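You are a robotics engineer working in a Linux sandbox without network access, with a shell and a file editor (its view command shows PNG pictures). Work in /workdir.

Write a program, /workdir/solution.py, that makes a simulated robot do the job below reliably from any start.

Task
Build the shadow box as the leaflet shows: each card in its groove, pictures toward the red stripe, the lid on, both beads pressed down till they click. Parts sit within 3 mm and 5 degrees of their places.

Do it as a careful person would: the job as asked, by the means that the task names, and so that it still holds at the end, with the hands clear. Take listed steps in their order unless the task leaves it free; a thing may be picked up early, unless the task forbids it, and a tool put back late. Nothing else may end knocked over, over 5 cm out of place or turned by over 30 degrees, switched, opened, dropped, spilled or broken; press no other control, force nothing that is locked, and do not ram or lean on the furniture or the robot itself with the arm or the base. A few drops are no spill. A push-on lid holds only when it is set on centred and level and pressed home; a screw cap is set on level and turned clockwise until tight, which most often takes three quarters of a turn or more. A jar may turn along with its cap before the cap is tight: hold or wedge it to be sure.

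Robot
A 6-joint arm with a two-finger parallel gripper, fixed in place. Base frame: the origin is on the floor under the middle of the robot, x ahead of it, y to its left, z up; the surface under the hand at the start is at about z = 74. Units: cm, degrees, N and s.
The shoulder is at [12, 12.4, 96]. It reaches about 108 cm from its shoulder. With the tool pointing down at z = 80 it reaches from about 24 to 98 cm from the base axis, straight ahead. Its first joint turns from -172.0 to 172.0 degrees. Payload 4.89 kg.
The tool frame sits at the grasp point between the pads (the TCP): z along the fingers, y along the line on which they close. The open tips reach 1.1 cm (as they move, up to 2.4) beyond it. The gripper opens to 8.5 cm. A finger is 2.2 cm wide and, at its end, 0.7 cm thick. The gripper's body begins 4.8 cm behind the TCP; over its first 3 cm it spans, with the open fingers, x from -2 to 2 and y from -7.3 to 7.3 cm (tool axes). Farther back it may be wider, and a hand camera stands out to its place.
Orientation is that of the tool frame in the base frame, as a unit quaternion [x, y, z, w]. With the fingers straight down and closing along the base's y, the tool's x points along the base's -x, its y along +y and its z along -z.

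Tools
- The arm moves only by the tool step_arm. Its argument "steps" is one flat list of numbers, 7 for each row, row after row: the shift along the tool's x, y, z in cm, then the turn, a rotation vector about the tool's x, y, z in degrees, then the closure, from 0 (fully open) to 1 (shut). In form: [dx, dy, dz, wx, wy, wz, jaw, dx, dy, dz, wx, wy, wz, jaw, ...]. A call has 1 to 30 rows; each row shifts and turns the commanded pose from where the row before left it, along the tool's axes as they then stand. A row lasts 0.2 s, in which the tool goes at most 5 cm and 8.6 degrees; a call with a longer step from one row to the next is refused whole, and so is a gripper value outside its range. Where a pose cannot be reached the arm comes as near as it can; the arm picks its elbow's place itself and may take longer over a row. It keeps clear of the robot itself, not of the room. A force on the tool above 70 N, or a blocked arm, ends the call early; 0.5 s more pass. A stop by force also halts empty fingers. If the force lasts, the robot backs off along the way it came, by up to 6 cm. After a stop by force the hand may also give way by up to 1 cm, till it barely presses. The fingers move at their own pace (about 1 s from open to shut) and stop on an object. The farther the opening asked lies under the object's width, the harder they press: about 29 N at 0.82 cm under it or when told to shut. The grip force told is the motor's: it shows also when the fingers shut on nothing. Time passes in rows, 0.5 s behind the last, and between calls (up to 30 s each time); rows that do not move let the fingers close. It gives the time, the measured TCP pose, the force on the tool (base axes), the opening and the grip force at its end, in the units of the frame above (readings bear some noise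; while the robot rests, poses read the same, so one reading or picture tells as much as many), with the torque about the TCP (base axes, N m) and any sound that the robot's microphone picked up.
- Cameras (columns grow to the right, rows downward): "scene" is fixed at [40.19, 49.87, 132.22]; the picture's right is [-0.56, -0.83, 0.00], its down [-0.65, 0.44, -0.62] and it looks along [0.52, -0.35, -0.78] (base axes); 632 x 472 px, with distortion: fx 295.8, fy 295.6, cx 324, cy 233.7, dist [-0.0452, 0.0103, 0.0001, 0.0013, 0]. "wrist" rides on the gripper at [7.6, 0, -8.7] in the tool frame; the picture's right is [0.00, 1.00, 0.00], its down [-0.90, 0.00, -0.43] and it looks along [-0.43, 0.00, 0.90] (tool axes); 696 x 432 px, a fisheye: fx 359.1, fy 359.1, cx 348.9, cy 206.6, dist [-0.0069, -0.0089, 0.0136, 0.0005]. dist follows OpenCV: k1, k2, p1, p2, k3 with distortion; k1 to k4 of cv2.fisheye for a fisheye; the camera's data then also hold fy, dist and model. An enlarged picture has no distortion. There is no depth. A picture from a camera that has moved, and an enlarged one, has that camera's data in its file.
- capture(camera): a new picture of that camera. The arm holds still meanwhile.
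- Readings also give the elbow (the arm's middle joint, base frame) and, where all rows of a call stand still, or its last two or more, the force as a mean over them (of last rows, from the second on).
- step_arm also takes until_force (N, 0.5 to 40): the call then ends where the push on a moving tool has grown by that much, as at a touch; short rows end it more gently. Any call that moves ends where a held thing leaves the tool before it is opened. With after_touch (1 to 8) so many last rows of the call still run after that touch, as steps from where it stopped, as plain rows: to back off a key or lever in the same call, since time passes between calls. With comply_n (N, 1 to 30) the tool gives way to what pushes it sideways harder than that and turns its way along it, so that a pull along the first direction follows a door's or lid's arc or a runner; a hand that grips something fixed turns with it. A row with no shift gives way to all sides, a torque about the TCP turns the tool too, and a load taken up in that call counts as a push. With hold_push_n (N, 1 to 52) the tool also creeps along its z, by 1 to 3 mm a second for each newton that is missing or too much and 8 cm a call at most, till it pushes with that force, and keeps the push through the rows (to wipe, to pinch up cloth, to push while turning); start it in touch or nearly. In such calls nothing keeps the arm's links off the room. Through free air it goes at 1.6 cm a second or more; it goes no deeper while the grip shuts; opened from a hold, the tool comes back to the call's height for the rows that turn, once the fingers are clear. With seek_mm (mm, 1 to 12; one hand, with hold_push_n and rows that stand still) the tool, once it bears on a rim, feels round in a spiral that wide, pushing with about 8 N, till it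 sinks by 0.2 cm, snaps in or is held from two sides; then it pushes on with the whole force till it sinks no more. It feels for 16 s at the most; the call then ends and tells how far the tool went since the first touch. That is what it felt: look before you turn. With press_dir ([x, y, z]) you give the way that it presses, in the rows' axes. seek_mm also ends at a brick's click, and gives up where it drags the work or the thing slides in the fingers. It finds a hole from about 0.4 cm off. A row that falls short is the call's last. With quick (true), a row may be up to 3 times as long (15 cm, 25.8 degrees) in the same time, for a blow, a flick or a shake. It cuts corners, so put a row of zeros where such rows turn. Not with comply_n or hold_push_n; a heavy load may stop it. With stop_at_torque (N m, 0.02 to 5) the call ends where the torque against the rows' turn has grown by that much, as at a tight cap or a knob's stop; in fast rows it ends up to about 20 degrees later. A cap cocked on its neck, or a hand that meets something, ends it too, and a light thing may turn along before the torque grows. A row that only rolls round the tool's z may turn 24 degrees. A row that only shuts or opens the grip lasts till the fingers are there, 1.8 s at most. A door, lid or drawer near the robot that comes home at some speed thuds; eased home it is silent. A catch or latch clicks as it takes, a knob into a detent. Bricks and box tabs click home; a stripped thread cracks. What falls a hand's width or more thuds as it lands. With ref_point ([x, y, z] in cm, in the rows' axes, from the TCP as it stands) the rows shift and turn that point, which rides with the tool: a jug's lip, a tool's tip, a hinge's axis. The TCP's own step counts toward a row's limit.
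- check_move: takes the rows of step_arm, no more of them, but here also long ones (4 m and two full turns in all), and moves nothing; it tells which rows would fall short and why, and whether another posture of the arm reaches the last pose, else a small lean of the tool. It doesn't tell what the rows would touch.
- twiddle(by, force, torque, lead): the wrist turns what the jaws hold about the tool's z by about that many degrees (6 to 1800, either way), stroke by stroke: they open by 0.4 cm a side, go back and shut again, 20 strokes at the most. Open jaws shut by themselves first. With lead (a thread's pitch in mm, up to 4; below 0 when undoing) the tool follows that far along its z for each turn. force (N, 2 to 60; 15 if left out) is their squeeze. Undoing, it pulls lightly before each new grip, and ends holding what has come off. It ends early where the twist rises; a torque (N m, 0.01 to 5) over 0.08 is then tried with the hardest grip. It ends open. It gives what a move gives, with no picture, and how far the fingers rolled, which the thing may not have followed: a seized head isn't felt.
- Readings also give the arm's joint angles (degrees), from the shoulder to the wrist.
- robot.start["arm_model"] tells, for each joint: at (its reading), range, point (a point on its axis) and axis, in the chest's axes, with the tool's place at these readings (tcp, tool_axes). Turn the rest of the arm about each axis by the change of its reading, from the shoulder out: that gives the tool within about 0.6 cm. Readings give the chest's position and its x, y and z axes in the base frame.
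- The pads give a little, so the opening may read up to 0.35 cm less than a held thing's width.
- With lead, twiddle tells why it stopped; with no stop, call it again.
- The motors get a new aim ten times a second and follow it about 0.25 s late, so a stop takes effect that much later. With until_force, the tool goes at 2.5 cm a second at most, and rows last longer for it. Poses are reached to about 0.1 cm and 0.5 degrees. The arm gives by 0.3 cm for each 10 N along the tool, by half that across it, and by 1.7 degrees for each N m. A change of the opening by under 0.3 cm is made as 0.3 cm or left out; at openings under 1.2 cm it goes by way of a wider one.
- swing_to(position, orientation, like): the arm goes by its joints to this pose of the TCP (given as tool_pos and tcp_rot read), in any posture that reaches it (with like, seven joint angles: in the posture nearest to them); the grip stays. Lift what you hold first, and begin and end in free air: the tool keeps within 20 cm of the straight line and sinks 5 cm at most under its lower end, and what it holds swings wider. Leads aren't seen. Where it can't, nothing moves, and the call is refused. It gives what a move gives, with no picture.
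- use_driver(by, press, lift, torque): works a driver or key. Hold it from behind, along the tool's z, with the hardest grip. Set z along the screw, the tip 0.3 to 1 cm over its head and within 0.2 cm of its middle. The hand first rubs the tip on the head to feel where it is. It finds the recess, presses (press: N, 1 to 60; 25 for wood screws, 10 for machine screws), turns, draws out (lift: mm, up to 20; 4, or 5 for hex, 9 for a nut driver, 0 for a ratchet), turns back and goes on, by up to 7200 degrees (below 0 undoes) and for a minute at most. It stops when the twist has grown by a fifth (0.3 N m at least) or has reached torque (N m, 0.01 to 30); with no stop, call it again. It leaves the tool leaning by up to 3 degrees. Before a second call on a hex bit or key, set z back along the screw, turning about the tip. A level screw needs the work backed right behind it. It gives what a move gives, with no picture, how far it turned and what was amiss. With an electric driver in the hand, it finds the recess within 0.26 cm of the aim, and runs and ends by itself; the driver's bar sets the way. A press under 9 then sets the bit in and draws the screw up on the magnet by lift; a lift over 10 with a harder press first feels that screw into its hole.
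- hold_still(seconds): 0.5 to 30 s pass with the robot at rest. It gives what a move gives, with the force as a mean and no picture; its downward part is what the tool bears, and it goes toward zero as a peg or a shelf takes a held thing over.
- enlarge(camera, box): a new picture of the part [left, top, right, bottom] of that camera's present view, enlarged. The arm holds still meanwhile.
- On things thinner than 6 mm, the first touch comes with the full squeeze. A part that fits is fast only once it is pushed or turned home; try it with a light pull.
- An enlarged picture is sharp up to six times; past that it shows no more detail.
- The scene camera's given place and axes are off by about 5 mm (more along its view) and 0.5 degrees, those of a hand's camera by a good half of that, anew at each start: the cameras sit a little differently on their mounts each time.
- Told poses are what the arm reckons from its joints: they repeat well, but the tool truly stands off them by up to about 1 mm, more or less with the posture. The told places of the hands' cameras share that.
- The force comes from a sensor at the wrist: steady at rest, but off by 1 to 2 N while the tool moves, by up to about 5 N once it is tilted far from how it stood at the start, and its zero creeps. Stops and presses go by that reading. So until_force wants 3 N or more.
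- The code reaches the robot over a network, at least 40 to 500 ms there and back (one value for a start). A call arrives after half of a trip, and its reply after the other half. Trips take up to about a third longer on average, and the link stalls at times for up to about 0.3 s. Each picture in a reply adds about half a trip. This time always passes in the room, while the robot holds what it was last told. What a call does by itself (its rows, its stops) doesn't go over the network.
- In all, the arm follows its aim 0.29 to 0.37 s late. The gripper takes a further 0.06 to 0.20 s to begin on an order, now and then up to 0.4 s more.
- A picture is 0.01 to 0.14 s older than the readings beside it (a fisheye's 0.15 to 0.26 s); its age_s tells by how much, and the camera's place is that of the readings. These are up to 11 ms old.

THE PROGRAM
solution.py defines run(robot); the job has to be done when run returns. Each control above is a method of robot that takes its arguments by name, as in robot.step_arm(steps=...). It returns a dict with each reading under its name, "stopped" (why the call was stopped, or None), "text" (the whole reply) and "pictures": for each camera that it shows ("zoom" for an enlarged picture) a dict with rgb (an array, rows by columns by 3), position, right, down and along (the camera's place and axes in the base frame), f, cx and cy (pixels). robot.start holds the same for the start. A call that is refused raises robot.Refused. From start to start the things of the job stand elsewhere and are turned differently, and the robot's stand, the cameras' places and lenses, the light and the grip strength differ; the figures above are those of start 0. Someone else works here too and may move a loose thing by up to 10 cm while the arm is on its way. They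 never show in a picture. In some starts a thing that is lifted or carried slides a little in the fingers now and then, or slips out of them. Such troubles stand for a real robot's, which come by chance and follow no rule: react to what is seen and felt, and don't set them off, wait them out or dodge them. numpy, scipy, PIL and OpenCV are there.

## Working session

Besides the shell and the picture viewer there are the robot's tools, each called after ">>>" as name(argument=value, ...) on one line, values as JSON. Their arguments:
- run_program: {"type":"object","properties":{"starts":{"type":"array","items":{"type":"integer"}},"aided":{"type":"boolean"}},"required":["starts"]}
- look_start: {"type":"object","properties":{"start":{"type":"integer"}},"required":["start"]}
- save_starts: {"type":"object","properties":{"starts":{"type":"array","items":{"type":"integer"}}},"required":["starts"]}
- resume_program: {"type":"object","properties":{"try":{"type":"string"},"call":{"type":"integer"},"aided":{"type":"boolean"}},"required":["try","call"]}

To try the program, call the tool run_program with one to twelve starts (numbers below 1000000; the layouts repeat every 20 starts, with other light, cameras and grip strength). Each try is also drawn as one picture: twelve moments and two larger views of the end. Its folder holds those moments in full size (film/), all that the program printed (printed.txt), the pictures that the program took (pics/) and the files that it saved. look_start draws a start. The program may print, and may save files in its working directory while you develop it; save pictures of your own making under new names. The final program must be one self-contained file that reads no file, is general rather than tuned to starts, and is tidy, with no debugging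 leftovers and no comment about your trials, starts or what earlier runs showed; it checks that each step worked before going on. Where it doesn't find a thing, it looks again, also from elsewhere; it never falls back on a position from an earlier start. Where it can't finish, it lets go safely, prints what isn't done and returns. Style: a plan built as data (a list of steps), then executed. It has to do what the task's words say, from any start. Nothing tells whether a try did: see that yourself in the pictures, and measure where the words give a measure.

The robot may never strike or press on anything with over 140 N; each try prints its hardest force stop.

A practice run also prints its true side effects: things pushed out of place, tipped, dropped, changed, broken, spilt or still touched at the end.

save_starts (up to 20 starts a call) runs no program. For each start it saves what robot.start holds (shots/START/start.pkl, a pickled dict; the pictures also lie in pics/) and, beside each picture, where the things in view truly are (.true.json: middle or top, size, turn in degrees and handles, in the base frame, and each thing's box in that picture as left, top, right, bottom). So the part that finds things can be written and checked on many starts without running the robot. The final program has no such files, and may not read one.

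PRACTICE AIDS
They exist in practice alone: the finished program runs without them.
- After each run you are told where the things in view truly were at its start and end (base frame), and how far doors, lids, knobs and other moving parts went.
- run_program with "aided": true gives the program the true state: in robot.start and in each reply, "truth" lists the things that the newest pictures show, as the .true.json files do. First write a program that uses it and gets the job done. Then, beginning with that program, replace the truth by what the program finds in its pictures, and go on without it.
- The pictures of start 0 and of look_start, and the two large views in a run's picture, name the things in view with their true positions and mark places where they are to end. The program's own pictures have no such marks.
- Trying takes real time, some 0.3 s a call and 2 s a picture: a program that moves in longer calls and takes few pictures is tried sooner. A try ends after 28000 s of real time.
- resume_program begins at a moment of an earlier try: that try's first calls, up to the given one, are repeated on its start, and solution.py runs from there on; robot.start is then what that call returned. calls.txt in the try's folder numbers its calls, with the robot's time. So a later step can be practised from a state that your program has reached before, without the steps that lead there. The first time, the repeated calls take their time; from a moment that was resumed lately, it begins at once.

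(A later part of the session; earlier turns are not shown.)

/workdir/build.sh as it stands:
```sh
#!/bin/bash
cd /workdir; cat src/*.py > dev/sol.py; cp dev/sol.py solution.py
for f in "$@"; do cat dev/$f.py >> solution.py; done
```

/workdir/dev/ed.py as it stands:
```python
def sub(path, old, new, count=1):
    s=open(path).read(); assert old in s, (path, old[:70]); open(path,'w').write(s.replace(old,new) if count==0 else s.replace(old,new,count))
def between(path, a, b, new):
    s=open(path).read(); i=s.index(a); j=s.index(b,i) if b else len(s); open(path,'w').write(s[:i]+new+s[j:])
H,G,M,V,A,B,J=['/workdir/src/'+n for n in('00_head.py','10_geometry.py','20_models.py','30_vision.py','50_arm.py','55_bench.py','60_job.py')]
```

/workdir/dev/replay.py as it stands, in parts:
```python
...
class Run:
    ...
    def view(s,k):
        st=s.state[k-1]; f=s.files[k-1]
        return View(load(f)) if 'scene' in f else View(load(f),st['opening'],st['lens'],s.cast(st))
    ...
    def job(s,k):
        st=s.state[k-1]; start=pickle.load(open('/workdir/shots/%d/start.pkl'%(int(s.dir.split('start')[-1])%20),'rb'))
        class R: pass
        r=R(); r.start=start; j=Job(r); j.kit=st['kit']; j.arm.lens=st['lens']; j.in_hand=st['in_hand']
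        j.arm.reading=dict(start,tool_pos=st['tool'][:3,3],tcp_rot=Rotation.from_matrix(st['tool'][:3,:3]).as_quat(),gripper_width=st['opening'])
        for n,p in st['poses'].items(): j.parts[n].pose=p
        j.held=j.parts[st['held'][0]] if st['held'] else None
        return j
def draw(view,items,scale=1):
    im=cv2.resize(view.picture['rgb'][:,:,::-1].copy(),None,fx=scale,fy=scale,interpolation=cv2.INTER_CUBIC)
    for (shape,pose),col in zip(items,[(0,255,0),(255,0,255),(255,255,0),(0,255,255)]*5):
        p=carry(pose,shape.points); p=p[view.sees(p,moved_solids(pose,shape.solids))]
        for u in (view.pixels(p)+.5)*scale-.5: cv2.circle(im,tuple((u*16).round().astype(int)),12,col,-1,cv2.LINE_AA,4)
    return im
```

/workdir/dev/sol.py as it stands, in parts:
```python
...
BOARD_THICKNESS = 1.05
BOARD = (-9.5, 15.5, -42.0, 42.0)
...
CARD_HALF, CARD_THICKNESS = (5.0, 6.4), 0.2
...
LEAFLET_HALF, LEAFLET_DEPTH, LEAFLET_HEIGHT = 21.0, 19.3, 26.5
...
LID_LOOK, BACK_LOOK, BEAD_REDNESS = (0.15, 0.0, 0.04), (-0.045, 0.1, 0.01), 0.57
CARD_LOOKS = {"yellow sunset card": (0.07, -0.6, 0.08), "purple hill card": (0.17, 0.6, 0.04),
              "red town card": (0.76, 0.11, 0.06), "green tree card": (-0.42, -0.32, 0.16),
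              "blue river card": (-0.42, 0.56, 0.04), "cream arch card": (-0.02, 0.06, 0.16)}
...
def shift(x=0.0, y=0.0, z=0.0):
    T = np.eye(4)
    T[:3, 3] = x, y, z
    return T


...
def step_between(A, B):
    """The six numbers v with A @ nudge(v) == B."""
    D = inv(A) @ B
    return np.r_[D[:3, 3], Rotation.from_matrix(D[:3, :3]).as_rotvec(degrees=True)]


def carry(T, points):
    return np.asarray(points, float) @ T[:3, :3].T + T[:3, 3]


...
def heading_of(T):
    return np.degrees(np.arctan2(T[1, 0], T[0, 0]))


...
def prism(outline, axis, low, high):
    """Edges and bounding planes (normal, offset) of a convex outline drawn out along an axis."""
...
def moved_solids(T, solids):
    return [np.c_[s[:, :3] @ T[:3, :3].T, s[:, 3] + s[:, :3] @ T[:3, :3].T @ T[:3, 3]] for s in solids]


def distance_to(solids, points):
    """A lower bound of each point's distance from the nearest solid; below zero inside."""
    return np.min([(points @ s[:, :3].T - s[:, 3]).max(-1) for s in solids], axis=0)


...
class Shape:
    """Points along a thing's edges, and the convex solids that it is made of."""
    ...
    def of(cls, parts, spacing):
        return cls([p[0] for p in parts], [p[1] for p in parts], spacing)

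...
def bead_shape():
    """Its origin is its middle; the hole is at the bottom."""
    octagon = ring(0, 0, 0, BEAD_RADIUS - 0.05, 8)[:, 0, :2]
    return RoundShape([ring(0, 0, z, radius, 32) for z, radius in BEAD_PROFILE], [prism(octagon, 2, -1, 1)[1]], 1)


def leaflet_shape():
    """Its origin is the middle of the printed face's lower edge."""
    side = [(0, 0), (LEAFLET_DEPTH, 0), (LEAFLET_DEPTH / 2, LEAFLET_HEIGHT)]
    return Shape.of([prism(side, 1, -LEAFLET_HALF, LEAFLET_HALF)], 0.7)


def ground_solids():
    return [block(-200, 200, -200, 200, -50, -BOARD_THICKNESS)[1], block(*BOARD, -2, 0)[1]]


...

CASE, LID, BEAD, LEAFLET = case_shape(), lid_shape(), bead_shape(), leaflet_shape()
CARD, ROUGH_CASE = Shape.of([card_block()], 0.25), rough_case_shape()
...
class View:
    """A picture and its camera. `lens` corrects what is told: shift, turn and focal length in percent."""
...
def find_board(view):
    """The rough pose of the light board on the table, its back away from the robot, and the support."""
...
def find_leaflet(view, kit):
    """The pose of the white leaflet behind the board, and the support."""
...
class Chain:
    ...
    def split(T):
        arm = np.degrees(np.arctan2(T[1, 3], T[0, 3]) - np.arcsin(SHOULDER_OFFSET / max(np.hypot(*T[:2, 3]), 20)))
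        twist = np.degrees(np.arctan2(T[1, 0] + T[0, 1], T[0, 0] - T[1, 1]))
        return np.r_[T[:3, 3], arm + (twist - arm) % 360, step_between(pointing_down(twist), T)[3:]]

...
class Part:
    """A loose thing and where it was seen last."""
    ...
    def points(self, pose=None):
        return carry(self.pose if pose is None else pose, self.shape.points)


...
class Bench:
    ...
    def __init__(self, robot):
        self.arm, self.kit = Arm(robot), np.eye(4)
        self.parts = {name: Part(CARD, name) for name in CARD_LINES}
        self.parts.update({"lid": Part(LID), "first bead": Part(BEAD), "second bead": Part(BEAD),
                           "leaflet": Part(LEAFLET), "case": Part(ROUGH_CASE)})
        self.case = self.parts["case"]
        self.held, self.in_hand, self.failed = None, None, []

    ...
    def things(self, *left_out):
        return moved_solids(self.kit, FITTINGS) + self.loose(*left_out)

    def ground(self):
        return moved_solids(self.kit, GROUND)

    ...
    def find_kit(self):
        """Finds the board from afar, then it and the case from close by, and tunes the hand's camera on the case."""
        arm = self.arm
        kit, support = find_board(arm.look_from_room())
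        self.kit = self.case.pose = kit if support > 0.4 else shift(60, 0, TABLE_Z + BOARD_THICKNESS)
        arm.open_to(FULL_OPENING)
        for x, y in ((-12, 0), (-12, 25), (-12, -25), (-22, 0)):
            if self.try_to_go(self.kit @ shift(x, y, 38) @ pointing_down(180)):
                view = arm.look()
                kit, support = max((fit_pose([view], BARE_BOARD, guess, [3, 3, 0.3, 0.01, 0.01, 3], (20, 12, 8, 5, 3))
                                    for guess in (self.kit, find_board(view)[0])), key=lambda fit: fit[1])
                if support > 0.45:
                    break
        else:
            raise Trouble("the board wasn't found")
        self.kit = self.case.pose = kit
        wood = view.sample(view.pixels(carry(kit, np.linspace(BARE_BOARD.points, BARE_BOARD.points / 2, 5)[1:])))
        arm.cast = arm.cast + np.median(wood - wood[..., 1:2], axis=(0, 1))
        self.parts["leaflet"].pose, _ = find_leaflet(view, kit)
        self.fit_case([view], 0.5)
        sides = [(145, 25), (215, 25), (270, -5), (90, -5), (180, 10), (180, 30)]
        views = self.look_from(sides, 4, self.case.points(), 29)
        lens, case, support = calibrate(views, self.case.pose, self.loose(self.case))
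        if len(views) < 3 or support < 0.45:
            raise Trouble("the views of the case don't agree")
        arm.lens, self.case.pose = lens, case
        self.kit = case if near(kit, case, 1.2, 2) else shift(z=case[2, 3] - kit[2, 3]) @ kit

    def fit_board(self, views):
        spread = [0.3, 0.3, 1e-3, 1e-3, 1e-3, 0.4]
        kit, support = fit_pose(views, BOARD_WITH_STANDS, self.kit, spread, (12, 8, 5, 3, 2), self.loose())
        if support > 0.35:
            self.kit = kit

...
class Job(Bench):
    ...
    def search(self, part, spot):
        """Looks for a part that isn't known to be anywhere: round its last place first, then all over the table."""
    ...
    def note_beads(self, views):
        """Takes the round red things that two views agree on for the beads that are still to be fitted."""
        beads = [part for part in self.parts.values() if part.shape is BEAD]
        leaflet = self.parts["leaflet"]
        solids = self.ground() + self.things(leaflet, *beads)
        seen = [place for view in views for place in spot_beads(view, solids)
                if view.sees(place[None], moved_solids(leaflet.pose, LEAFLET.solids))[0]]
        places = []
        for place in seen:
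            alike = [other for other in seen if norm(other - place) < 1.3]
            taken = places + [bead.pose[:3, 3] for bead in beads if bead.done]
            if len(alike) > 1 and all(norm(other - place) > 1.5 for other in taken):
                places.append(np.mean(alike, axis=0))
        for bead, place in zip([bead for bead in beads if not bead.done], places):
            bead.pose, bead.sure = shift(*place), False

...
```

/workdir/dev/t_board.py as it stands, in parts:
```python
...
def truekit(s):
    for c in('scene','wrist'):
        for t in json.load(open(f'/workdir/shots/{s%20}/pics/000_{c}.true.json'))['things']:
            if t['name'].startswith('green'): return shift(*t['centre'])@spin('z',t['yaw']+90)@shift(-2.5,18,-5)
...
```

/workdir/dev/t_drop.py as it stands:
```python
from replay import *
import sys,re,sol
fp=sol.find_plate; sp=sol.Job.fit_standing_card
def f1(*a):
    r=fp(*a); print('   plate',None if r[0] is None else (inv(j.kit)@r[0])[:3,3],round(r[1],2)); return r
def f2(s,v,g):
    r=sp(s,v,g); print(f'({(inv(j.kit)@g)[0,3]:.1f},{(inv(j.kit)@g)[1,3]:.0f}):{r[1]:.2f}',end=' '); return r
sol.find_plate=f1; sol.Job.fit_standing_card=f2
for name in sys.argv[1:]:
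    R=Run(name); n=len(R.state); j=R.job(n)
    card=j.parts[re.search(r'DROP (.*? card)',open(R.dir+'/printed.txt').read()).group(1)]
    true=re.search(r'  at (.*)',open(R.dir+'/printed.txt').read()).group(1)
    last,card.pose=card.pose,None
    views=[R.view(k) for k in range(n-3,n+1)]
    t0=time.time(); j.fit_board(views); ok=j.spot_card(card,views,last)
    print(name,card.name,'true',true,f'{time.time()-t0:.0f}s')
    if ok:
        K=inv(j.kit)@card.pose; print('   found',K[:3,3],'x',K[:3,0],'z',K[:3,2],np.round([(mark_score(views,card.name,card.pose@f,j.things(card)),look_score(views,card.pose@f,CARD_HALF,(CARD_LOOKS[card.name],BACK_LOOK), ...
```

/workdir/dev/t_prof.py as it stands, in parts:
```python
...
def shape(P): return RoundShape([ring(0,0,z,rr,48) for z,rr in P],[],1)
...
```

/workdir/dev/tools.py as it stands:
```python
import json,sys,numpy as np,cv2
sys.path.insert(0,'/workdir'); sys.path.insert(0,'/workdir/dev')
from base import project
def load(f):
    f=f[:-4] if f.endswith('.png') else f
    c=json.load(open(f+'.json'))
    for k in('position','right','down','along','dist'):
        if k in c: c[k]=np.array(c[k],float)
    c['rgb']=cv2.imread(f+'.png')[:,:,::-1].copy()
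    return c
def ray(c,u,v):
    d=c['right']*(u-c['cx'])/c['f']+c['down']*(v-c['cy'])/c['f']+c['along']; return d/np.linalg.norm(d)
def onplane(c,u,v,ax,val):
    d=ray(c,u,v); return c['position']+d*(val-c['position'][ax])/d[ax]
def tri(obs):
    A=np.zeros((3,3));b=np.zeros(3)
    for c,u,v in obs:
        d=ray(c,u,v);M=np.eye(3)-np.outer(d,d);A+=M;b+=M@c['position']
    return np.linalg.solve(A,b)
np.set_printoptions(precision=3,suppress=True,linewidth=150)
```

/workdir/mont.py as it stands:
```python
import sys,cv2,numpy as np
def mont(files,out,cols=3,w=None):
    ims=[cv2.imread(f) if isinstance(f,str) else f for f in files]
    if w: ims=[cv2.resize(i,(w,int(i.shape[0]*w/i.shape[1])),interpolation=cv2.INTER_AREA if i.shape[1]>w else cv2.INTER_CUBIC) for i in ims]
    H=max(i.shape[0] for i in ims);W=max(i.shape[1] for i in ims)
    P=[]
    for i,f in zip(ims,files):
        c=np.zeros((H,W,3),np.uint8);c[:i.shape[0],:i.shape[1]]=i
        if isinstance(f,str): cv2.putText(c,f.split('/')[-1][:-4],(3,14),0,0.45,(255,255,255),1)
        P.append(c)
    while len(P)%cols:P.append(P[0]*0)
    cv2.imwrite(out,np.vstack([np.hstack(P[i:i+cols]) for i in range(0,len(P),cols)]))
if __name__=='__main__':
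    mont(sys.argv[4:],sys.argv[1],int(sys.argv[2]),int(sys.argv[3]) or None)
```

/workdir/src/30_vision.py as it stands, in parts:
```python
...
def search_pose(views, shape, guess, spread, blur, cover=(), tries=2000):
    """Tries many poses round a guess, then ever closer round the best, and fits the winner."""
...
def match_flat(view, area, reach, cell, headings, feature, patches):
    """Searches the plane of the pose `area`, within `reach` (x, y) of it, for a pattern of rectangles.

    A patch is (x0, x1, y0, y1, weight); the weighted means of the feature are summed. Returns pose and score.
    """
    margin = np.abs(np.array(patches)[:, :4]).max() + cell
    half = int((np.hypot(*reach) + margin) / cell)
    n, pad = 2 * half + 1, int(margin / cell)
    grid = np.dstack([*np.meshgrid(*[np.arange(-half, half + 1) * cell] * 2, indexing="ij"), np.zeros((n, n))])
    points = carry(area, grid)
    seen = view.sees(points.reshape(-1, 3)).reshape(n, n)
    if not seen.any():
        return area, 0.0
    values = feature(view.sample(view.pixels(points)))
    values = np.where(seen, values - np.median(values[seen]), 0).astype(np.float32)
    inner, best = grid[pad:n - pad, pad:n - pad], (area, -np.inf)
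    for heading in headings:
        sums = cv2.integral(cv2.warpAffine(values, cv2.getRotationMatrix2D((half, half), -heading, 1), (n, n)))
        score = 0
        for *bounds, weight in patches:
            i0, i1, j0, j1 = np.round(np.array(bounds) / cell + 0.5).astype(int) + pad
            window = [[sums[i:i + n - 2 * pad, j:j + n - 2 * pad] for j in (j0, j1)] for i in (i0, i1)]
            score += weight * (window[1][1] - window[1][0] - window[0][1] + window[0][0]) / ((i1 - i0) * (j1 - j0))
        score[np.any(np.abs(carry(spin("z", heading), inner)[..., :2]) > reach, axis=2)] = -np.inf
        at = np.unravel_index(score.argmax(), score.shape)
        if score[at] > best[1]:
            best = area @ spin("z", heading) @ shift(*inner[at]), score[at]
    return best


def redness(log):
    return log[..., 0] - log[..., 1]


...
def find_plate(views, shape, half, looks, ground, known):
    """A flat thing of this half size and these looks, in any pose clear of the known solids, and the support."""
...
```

```bash
cd /workdir && cat > /tmp/e.py <<'EOF'
from ed import *
sub(M,'''    """Its origin is the middle of the printed face's lower edge."""
    side = [(0, 0), (LEAFLET_DEPTH, 0), (LEAFLET_DEPTH / 2, LEAFLET_HEIGHT)]
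    return Shape.of([prism(side, 1, -LEAFLET_HALF, LEAFLET_HALF)], 0.7)
''','''    """Its origin is the middle of the printed face's lower edge. Its solid has a margin, as paper bends."""
    side = [(0, 0), (LEAFLET_DEPTH, 0), (LEAFLET_DEPTH / 2, LEAFLET_HEIGHT)]
    edges, solid = prism(side, 1, -LEAFLET_HALF, LEAFLET_HALF)
    return LeafletShape([edges], [solid], 0.7)
''') if 0 else None
EOF
cd dev && cat > t_tmp.py <<'EOF'
from replay import *
import re,sol
for name in ['016_start2','016_start12']:
    R=Run(name); n=len(R.state); j=R.job(n)
    card=j.parts[re.search(r'DROP (.*? card)',open(R.dir+'/printed.txt').read()).group(1)]
    last,card.pose=card.pose,None
    views=[R.view(k) for k in range(n-3,n+1)]
    j.fit_board(views)
    looks = CARD_LOOKS[card.name], BACK_LOOK
    pose,s=find_plate(views, CARD, CARD_HALF, looks, j.ground(), j.things())
    L=j.parts['leaflet']
    print((inv(j.kit)@L.pose)[:3], distance_to(moved_solids(L.pose,LEAFLET.solids),card.points(pose))[::20])
    ims=[draw(v,[(CARD,pose),(LEAFLET,L.pose)]) for v in views]
    cv2.imwrite(f'/tmp/{name}.png',np.hstack([cv2.resize(i,(450,450)) for i in ims]))
cv2.imwrite('/tmp/a.png',np.vstack([cv2.imread(f'/tmp/{n}.png') for n in ['016_start2','016_start12']]))
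EOF
python t_tmp.py
```

```text
[[  1.     0.06   0.    20.39]
 [ -0.06   1.    -0.   -14.79]
 [ -0.     0.     1.    -1.29]] [ 0.17 -0.16 -0.44  0.69  5.65  9.2   9.03  7.54  2.58  0.28  0.06 -0.22  0.25  5.13  9.19  9.02  8.01  3.05  0.55]
[[ 1.    0.09 -0.   31.8 ]
 [-0.09  1.    0.    2.95]
 [ 0.   -0.    1.   -0.84]] [10.99 10.34  9.68  9.83 10.16 10.58 11.24 11.64 11.31 10.98 10.61  9.94 10.   10.32 10.71 11.38 11.87 11.54 11.21]
```

View /tmp/a.png

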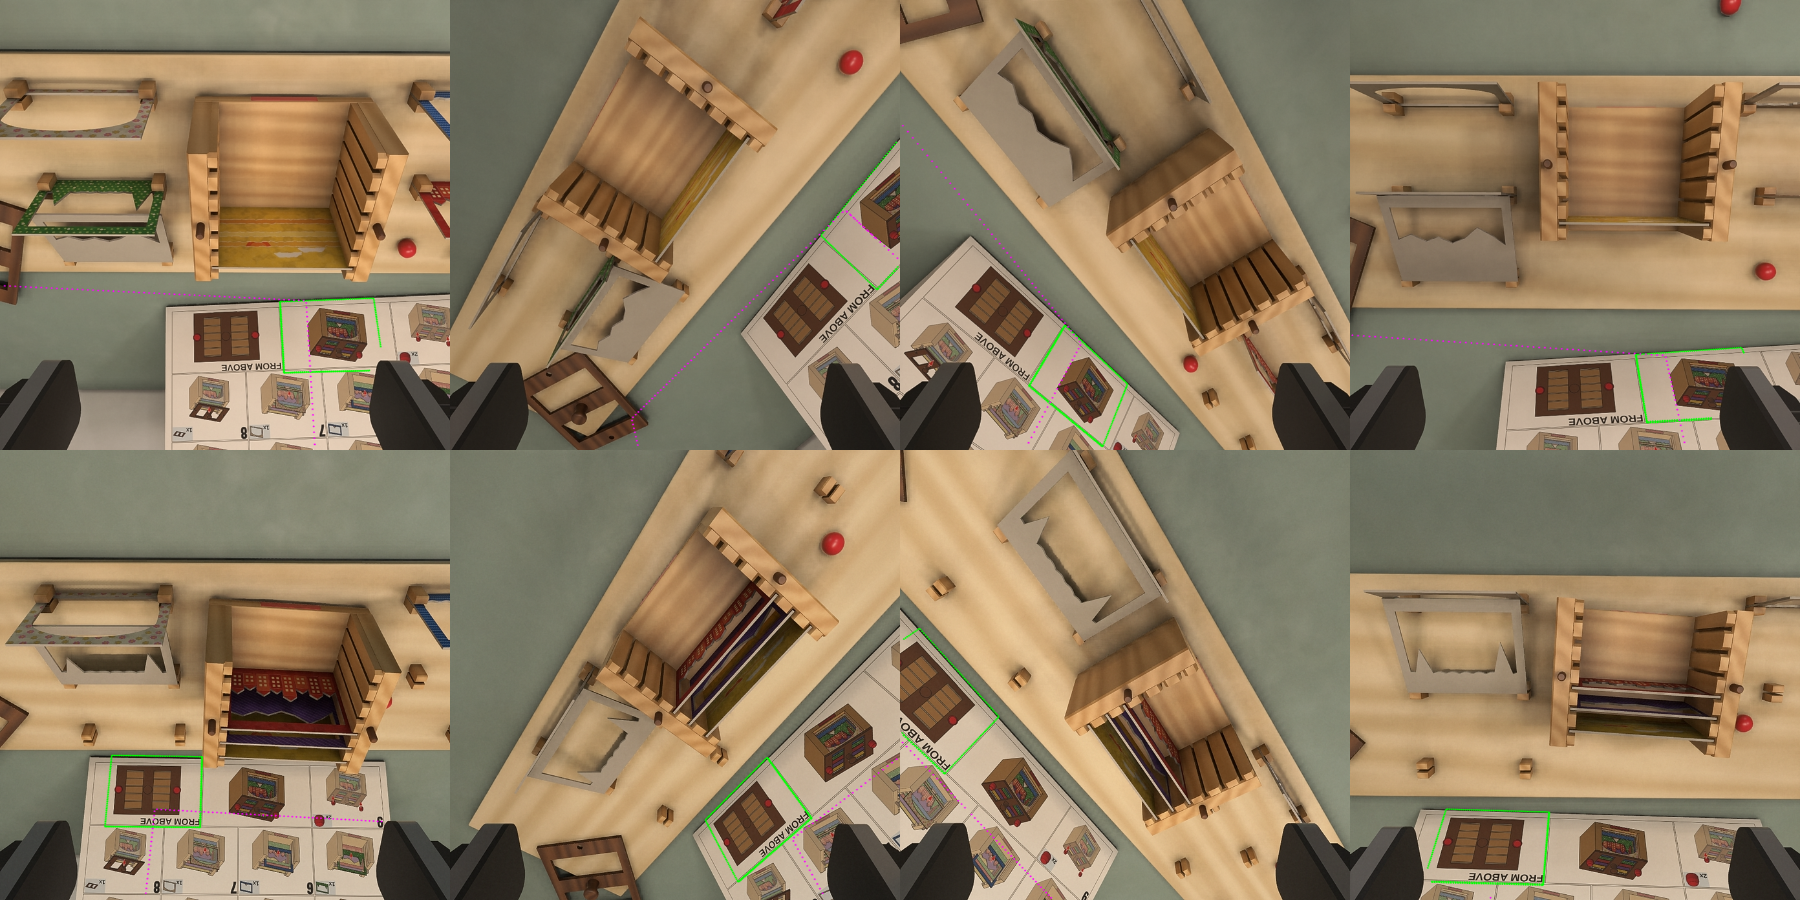

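```bash
cd /workdir/dev && cat t_leaf.py; cat > t_tmp.py <<'EOF'
from replay import *
import sol,os
ims=[]
for d in sorted(glob.glob('/workdir/runs/016_start*')):
    if not os.path.isdir(d): continue
    R=Run(d.split('/')[-1]); st=R.state[2]
    v=View(load(R.files[1]),8.5); kit=st['kit']
    p,s=find_leaflet(v,kit)
    tr=[t for t in R.state[1]['truth'] if 'leaf' in t['name']]
    print(d[-11:],(inv(kit)@p)[:3,3],round(heading_of(inv(kit)@p),1),round(s,2),[(carry(inv(kit),t['centre']),t['size'],t['yaw']-heading_of(kit)) for t in tr])
    ims.append(cv2.resize(draw(v,[(LEAFLET,p)]),(464,288)))
ims+=[ims[0]*0]*(12-len(ims))
cv2.imwrite('/tmp/a.png',np.vstack([np.hstack(ims[i:i+4]) for i in (0,4,8)]))
EOF
python t_tmp.py
```

```text
from tools import *
from sol import *
import pickle
from mont import mont
ims=[]
for s in range(20):
    d=pickle.load(open(f'shots/{s}/start.pkl','rb')); v=View(d['pictures']['scene'])
    th=[t for t in json.load(open(f'shots/{s}/pics/000_scene.true.json'))['things']]
    from t_board import truekit
    K=truekit(s); sl,L=find_leaflet(v,K)
    P=carry(K,[[28,0,12]]); uv=v.pixels(P)[0].astype(int)
    im=cv2.copyMakeBorder(d['pictures']['scene']['rgb'][:,:,::-1],150,150,150,150,0)
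    ims.append(im[uv[1]+150-100:uv[1]+150+100,uv[0]+150-130:uv[0]+150+130])
mont(ims,'pics/m.png',5,330)
/016_start0 [23.01  7.09 -1.07] -0.2 0.74 []
016_start10 [22.42 10.02 -1.07] 1.4 0.84 []
016_start11 [21.74  7.6  -1.05] -4.1 0.72 []
016_start12 [31.9   3.13 -1.06] -5.0 0.56 []
016_start14 [22.98  9.39 -1.04] -0.2 0.8 []
/016_start2 [ 20.68 -14.8   -1.04] -3.5 0.41 []
/016_start3 [33.03 -2.01 -1.04] 1.5 0.39 []
/016_start5 [34.94  4.05 -1.04] -1.5 0.78 []
/016_start6 [34.87  3.28 -1.06] 4.5 0.76 []
/016_start7 [ 18.61 -22.66  -1.04] -14.9 0.26 []
/016_start8 [ 17.87 -21.19  -1.06] -5.7 0.6 []
/016_start9 [ 21.3  -10.44  -1.05] -5.6 0.78 []
```

View /tmp/a.png

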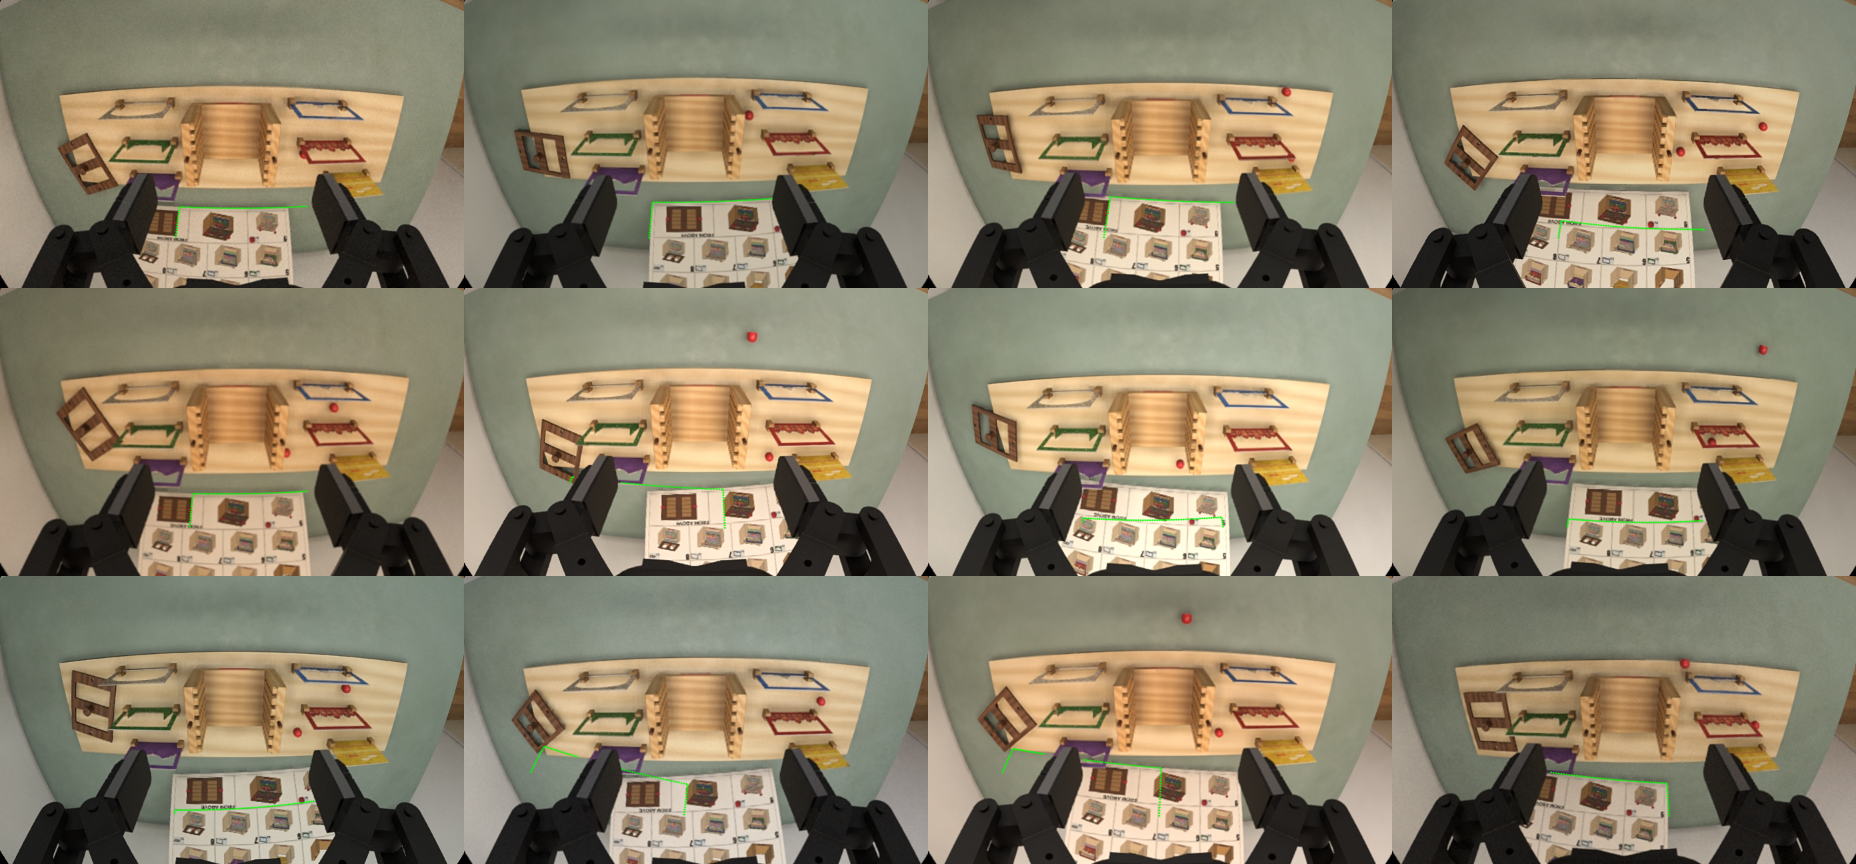

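```bash
cd /workdir && cat > /tmp/e.py <<'EOF'
from ed import *
between(V,'def find_leaflet','def tinted','''def find_leaflet(view, kit):
    """The pose of the leaflet behind the board, which is redder than the table, and the support."""
    w, paper = LEAFLET_HALF, BACK_LOOK[0] - 0.04
    patches = [(0, 4, -w, w, 1), (-1.5, 0, -w, w, -0.6), (0, 3, -w - 5, -w - 1, -0.2), (0, 3, w + 1, w + 5, -0.2)]
    area = kit @ shift(BOARD[1] + 9, 0, -BOARD_THICKNESS)
    pose, _ = match_flat(view, area, (8, 20), 0.5, np.arange(-20, 21), lambda log: redness(log).clip(-0.3, paper), patches)
    return search_pose([view], LEAFLET, pose, [0.2, 0.7, 0.01, 0.01, 0.01, 0.5], 0.4)


''')
EOF
PYTHONPATH=dev:$PYTHONPATH python /tmp/e.py && ./build.sh dbg && cd dev && sed -i 's/v=View(load(R.files\[1\]),8.5)/v=View(load(R.files[1]),8.5,cast=R.cast(st))/; s/,\[(carry(inv(kit),t.*$/, redness(v.sample(v.pixels(carry(kit,[[[-15,0,-1],[17,0,-1]]])))))/' t_tmp.py && python t_tmp.py
```

```text
/016_start0 [22.95 -5.73 -1.06] -0.3 0.84 [[-0.17 -0.18]]
016_start10 [22.29 14.01 -1.07] 1.4 0.76 [[-0.18 -0.19]]
016_start11 [20.75 -5.28 -1.07] -4.8 0.76 [[-0.18 -0.18]]
016_start12 [ 18.15 -13.17  -1.06] -1.2 0.56 [[-0.18 -0.16]]
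016_start14 [22.89 16.27 -1.04] 0.5 0.64 [[-0.18 -0.18]]
/016_start2 [21.41  7.17 -1.07] 3.9 0.82 [[-0.18 -0.18]]
/016_start3 [ 19.93 -13.71  -1.03] -1.2 0.43 [[-0.18 -0.18]]
/016_start5 [ 20.27 -15.17  -1.06] -1.7 0.56 [[-0.19 -0.19]]
/016_start6 [20.84  5.25 -1.07] 3.4 0.79 [[-0.18 -0.18]]
/016_start7 [20.46 14.94 -1.05] -2.8 0.4 [[-0.19 -0.18]]
/016_start8 [ 19.22 -12.06  -1.04] -1.7 0.51 [[-0.18 -0.18]]
/016_start9 [ 21.27 -10.39  -1.05] -5.9 0.77 [[-0.18 -0.19]]
```

View /tmp/a.png

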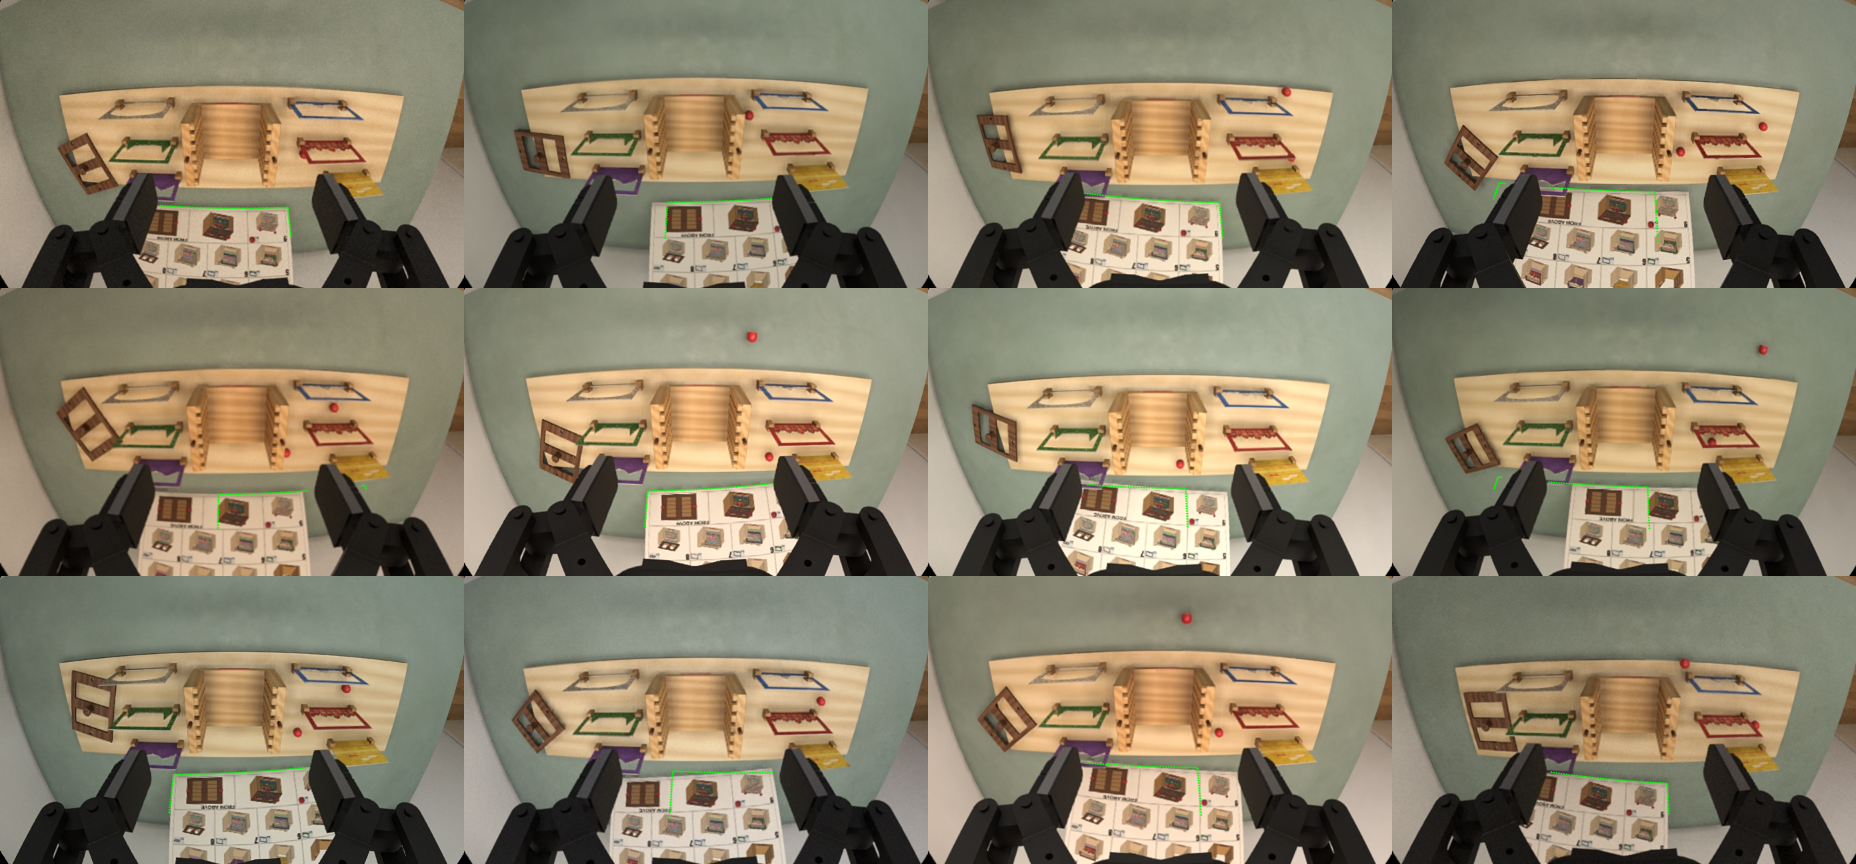

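```bash
cd /workdir && cat > /tmp/e.py <<'EOF'
from ed import *
sub(V,'values - np.median(values[seen])','values - values[seen].mean()')
sub(V,'''[(0, 4, -w, w, 1), (-1.5, 0, -w, w, -0.6), (0, 3, -w - 5, -w - 1, -0.2), (0, 3, w + 1, w + 5, -0.2)]''','''[(0, 4, -w, w, 1), (-1.5, 0, -w, w, -0.4), (0, 4, -w - 5, -w - 1, -0.15), (0, 4, w + 1, w + 5, -0.15)]''')
sub(V,'redness(log).clip(-0.3, paper)','redness(log).clip(paper - 0.1, paper)')
EOF
PYTHONPATH=dev:$PYTHONPATH python /tmp/e.py && ./build.sh dbg && cd dev && python t_tmp.py; cat t_board.py
```

```text
/016_start0 [22.95 -5.73 -1.06] -0.3 0.84 [[-0.17 -0.18]]
016_start10 [22.42 10.01 -1.07] 1.5 0.84 [[-0.18 -0.19]]
016_start11 [20.74 -5.29 -1.05] -4.7 0.75 [[-0.18 -0.18]]
016_start12 [18.3  -4.66 -1.04] -1.5 0.79 [[-0.18 -0.16]]
016_start14 [22.95 -3.42 -1.07] -0.3 0.84 [[-0.18 -0.18]]
/016_start2 [21.41  7.17 -1.07] 3.9 0.82 [[-0.18 -0.18]]
/016_start3 [20.01 -2.19 -1.04] -6.0 0.83 [[-0.18 -0.18]]
/016_start5 [21.07  7.27 -1.06] -2.5 0.84 [[-0.19 -0.19]]
/016_start6 [20.81  5.25 -1.04] 3.4 0.79 [[-0.18 -0.18]]
/016_start7 [20.79 -0.51 -1.05] 5.1 0.83 [[-0.19 -0.18]]
/016_start8 [19.86 -0.64 -1.05] -5.4 0.83 [[-0.18 -0.18]]
/016_start9 [ 21.27 -10.41  -1.05] -5.8 0.79 [[-0.18 -0.19]]
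from tools import *
from sol import *
import pickle,time
def truekit(s):
    for c in('scene','wrist'):
        for t in json.load(open(f'/workdir/shots/{s%20}/pics/000_{c}.true.json'))['things']:
            if t['name'].startswith('green'): return shift(*t['centre'])@spin('z',t['yaw']+90)@shift(-2.5,18,-5)
if __name__=='__main__':
  for s in range(20):
    d=pickle.load(open(f'shots/{s}/start.pkl','rb')); v=View(d['pictures']['scene']); t=time.time()
    sc,K=find_board(v); t=time.time()-t
    K2,sup=fit_pose([v],BOARD_SHAPE,K,[3,3,.01,.01,.01,3],(8,5,3,2))
    sl,L=find_leaflet(v,K2)
    print(s,round(sc,3),step_between(truekit(s),K)[[0,1,5]],step_between(truekit(s),K2)[[0,1,5]],round(sup,2),round(t,2),'leaf',round(sl,2),step_between(truekit(s),L@shift(9.65))[[0,1,5]])
```

View /tmp/a.png

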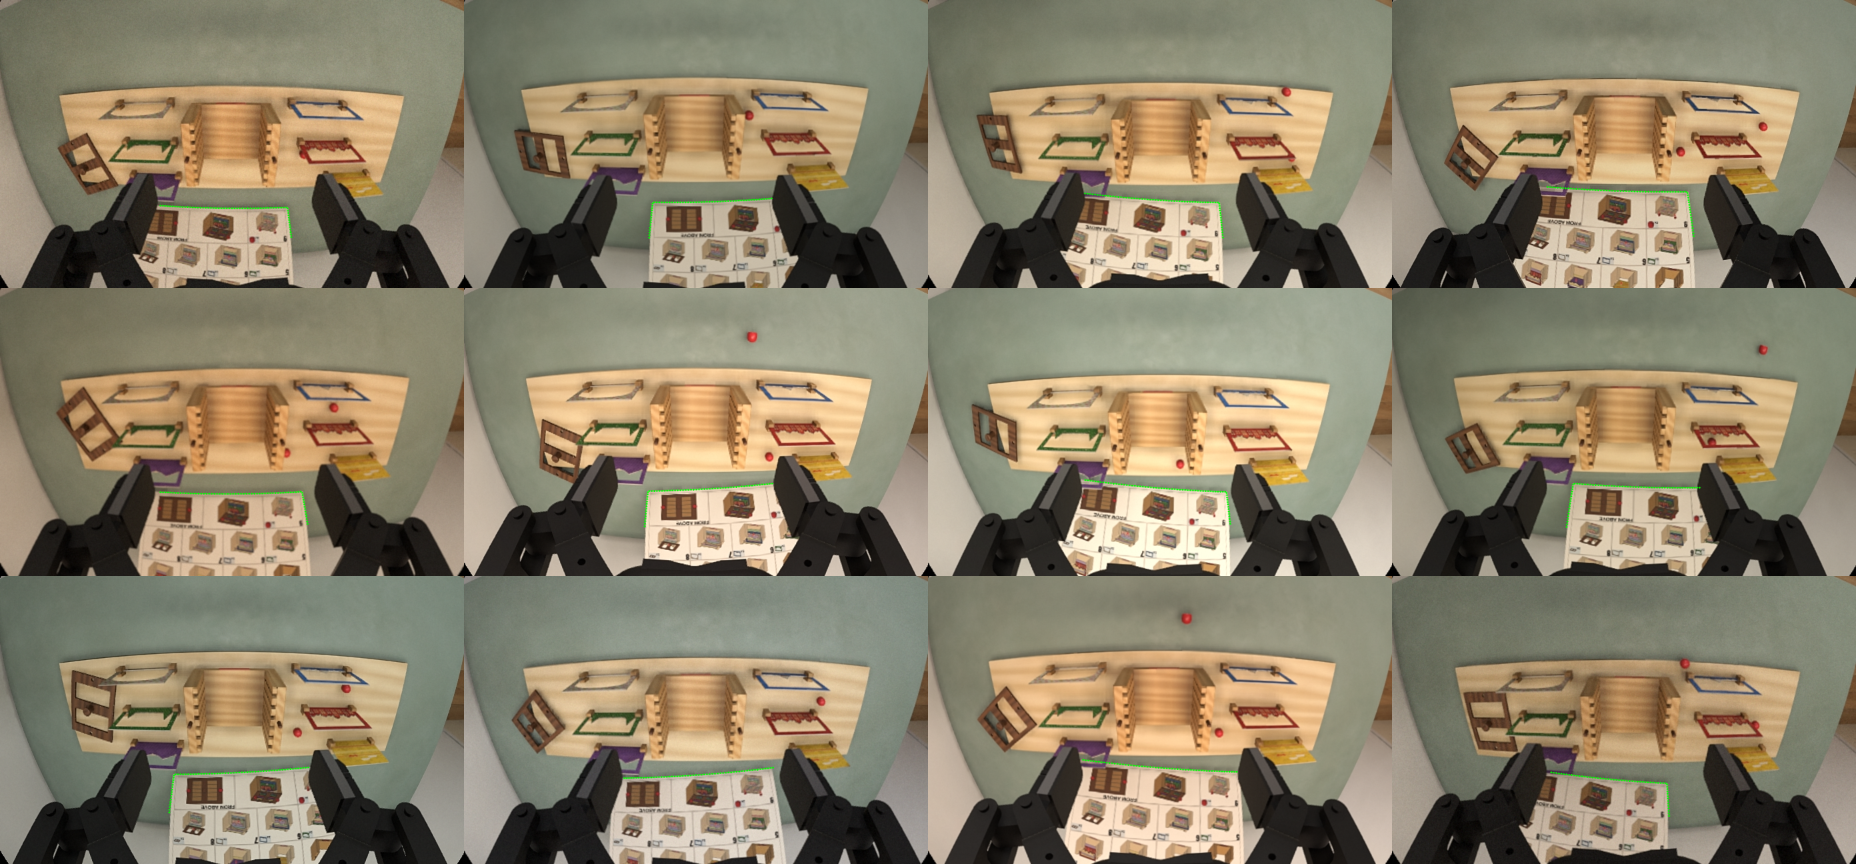

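```bash
cd /workdir && cat > /tmp/e.py <<'EOF'
from ed import *
between(M,'def leaflet_shape','def ground_solids','''def leaflet_shape(margin):
    """Its origin is the middle of the printed face's lower edge."""
    side = [(-margin, 0), (LEAFLET_DEPTH + margin, 0), (LEAFLET_DEPTH / 2, LEAFLET_HEIGHT + 3 * margin)]
    return Shape.of([prism(side, 1, -LEAFLET_HALF - margin, LEAFLET_HALF + margin)], 0.7)


''')
sub(M,'bead_shape(), leaflet_shape()','bead_shape(), leaflet_shape(0)')
sub(B,'"leaflet": Part(LEAFLET)','"leaflet": Part(leaflet_shape(0.5))')
sub(B,'''        self.parts["leaflet"].pose, _ = find_leaflet(view, kit)
''','''        self.parts["leaflet"].pose, _ = find_leaflet(View(view.picture, arm.opening, cast=arm.cast), kit)
''')
sub(J,'moved_solids(leaflet.pose, LEAFLET.solids)','moved_solids(leaflet.pose, leaflet.shape.solids)')
EOF
PYTHONPATH=dev:$PYTHONPATH python /tmp/e.py && ./build.sh dbg && cd dev && cat > t_tmp.py <<'EOF'
from tools import *
from sol import *
from t_board import truekit
import pickle
np.set_printoptions(precision=1,suppress=True)
for s in range(20):
    d=pickle.load(open(f'/workdir/shots/{s}/start.pkl','rb')); v=View(d['pictures']['scene'])
    K,sup=find_board(v); print(s,step_between(truekit(s),K)[[0,1,5]],round(sup,2),end=' | ')
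EOF
python t_tmp.py; sed -i 's/^    last,card.pose=card.pose,None$/    last,card.pose=card.pose,None; j.parts["leaflet"].pose=find_leaflet(View(load(R.files[1]),8.5,cast=R.cast(R.state[2])),R.state[2]["kit"])[0]/' t_drop.py; (python t_drop.py 016_start{2,12,6,8,9} > /tmp/o1 2>&1 &  python t_drop.py 016_start{11,3,5,10,14} > /tmp/o2 2>&1; wait); cat /tmp/o1 /tmp/o2 | cut -c1-200
```

```text
0 [-0.6  0.4  0.1] 0.83 | 1 [ 1.5  0.2 -0.1] 0.89 | 2 [ 0.2 -0.6 -0. ] 0.81 | 3 [-0.8  0.1 -0.2] 0.77 | 4 [-0.4 -2.   0.4] 0.86 | 5 [-0.1 -0.3 -0. ] 0.89 | 6 [ 1.2 -0.6  0. ] 0.95 | 7 [0.  0.5 0.1] 0.89 | 8 [ 1.2 -0.7 -0. ] 0.87 | 9 [-0.7 -0.8  0.3] 0.78 | 10 [ 0.6  0.  -0.2] 0.7 | 11 [-0.2 -0.1 -0.1] 0.69 | 12 [ 0.5 -0.   0.6] 0.88 | 13 [ 0.1 -0.6 -0.4] 0.92 | 14 [ 0.3 -0.8 -0.5] 0.79 | 15 [ 0.3 -0.1  0. ] 0.84 | 16 [ 1.2 -0.3  0.3] 0.79 | 17 [ 0.1 -0.2  0.5] 0.94 | 18 [-0.9 -0.3 -0.1] 0.81 | 19 [-0.4  0.  -0.3] 0.86 | (11.5,-18):0.17    plate [  4.68 -17.78   5.94] 0.48
016_start2 purple hill card true [  7.1 -18.    4.5] -90.0 66 32s
(11.5,-18):0.36 (2.5,-18):0.14    plate [ -1.9  -18.18   4.31] 0.92
016_start12 green tree card true [ -1.8 -18.1   4.4] -90.0 66 17s
   found [ -1.9  -18.18   4.31] x [-0.92 -0.    0.4 ] z [-0.4   0.   -0.92] [[0.6, 0.87], [0.53, 0.0], [0.09, 0.0], [0.11, 0.87]]
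(11.5,29):0.21 (11.5,-18):0.19 (2.5,21):0.13 (2.5,-18):0.14 (-6.5,18):0.19    plate [-8.09 14.5   0.15] 0.93
016_start6 blue river card true [-8.  14.4  0.2] -83.0 90 19s
   found [-8.09 14.5   0.15] x [-0.99 -0.13  0.  ] z [-0.   -0.01 -1.  ] [[0.65, 0.89], [0.65, 0.0], [0.19, 0.0], [0.19, 0.89]]
(11.5,-18):0.20 (2.5,21):0.12 (2.5,-18):0.19    plate [ -1.35 -17.72   5.07] 0.78
016_start8 green tree card true [ -1.3 -17.8   5.2] -15.0 89 15s
   found [ -1.35 -17.72   5.07] x [-0.24 -0.97  0.02] z [-0.75  0.17 -0.64] [[0.59, 0.72], [0.6, 0.0], [0.21, 0.0], [0.23, 0.72]]
(11.5,-18):0.42    plate [ 13.42 -15.1    1.73] 0.81
016_start9 purple hill card true [ 13.5 -15.4   1.8] -113.0 99 12s
   found [ 13.42 -15.1    1.73] x [ 0.9   0.41 -0.14] z [ 0.24 -0.19  0.95] [[0.74, 0.87], [0.55, 0.0], [0.07, 0.0], [0.07, 0.87]]
(11.5,-18):0.19 (2.5,-18):0.12    plate [ -1.89 -18.14   4.4 ] 0.91
016_start11 green tree card true [ -1.7 -18.1   4.4] -90.0 66 15s
   found [ -1.89 -18.14   4.4 ] x [-0.91 -0.    0.41] z [-0.41 -0.   -0.91] [[0.63, 0.87], [0.55, 0.0], [0.08, 0.0], [0.09, 0.87]]
(11.5,-18):0.83    plate [ 11.52 -18.21   5.04] 0.83
016_start3 purple hill card true [ 11.7 -18.3   5.1] -90.0 0 11s
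   found [ 11.52 -18.21   5.04] x [-0.  0.  1.] z [-1.  0. -0.] [[0.73, 0.57], [0.6, 0.0], [0.15, 0.0], [0.15, 0.57]]
(11.5,29):0.18 (11.5,-18):0.11 (2.5,21):0.14 (-6.5,18):0.82    plate [-6.47 18.04  4.9 ] 0.79
016_start5 blue river card true [-6.5 18.1  5. ] -90.0 0 21s
   found [-6.47 18.04  4.91] x [-0. -0.  1.] z [-1.  0. -0.] [[0.74, 0.53], [0.74, 0.0], [0.42, 0.0], [0.42, 0.53]]
(11.5,29):0.16 (2.5,21):0.66    plate [ 2.51 20.61  4.97] 0.62
016_start10 red town card true [ 2.4 20.8  5.1] -90.0 0 30s
   found [ 2.45 20.6   4.99] x [-0.02 -0.    1.  ] z [-1.    0.01 -0.02] [[0.52, 0.55], [0.38, 0.0], [0.16, 0.0], [0.19, 0.55]]
(11.5,-18):0.74    plate [ 11.53 -17.62   5.05] 0.8
016_start14 purple hill card true [ 11.6 -17.7   5.1] -90.0 0 16s
   found [ 11.53 -17.62   5.05] x [-0.  0.  1.] z [-1.  0. -0.] [[0.8, 0.57], [0.62, 0.0], [0.12, 0.0], [0.12, 0.57]]
```

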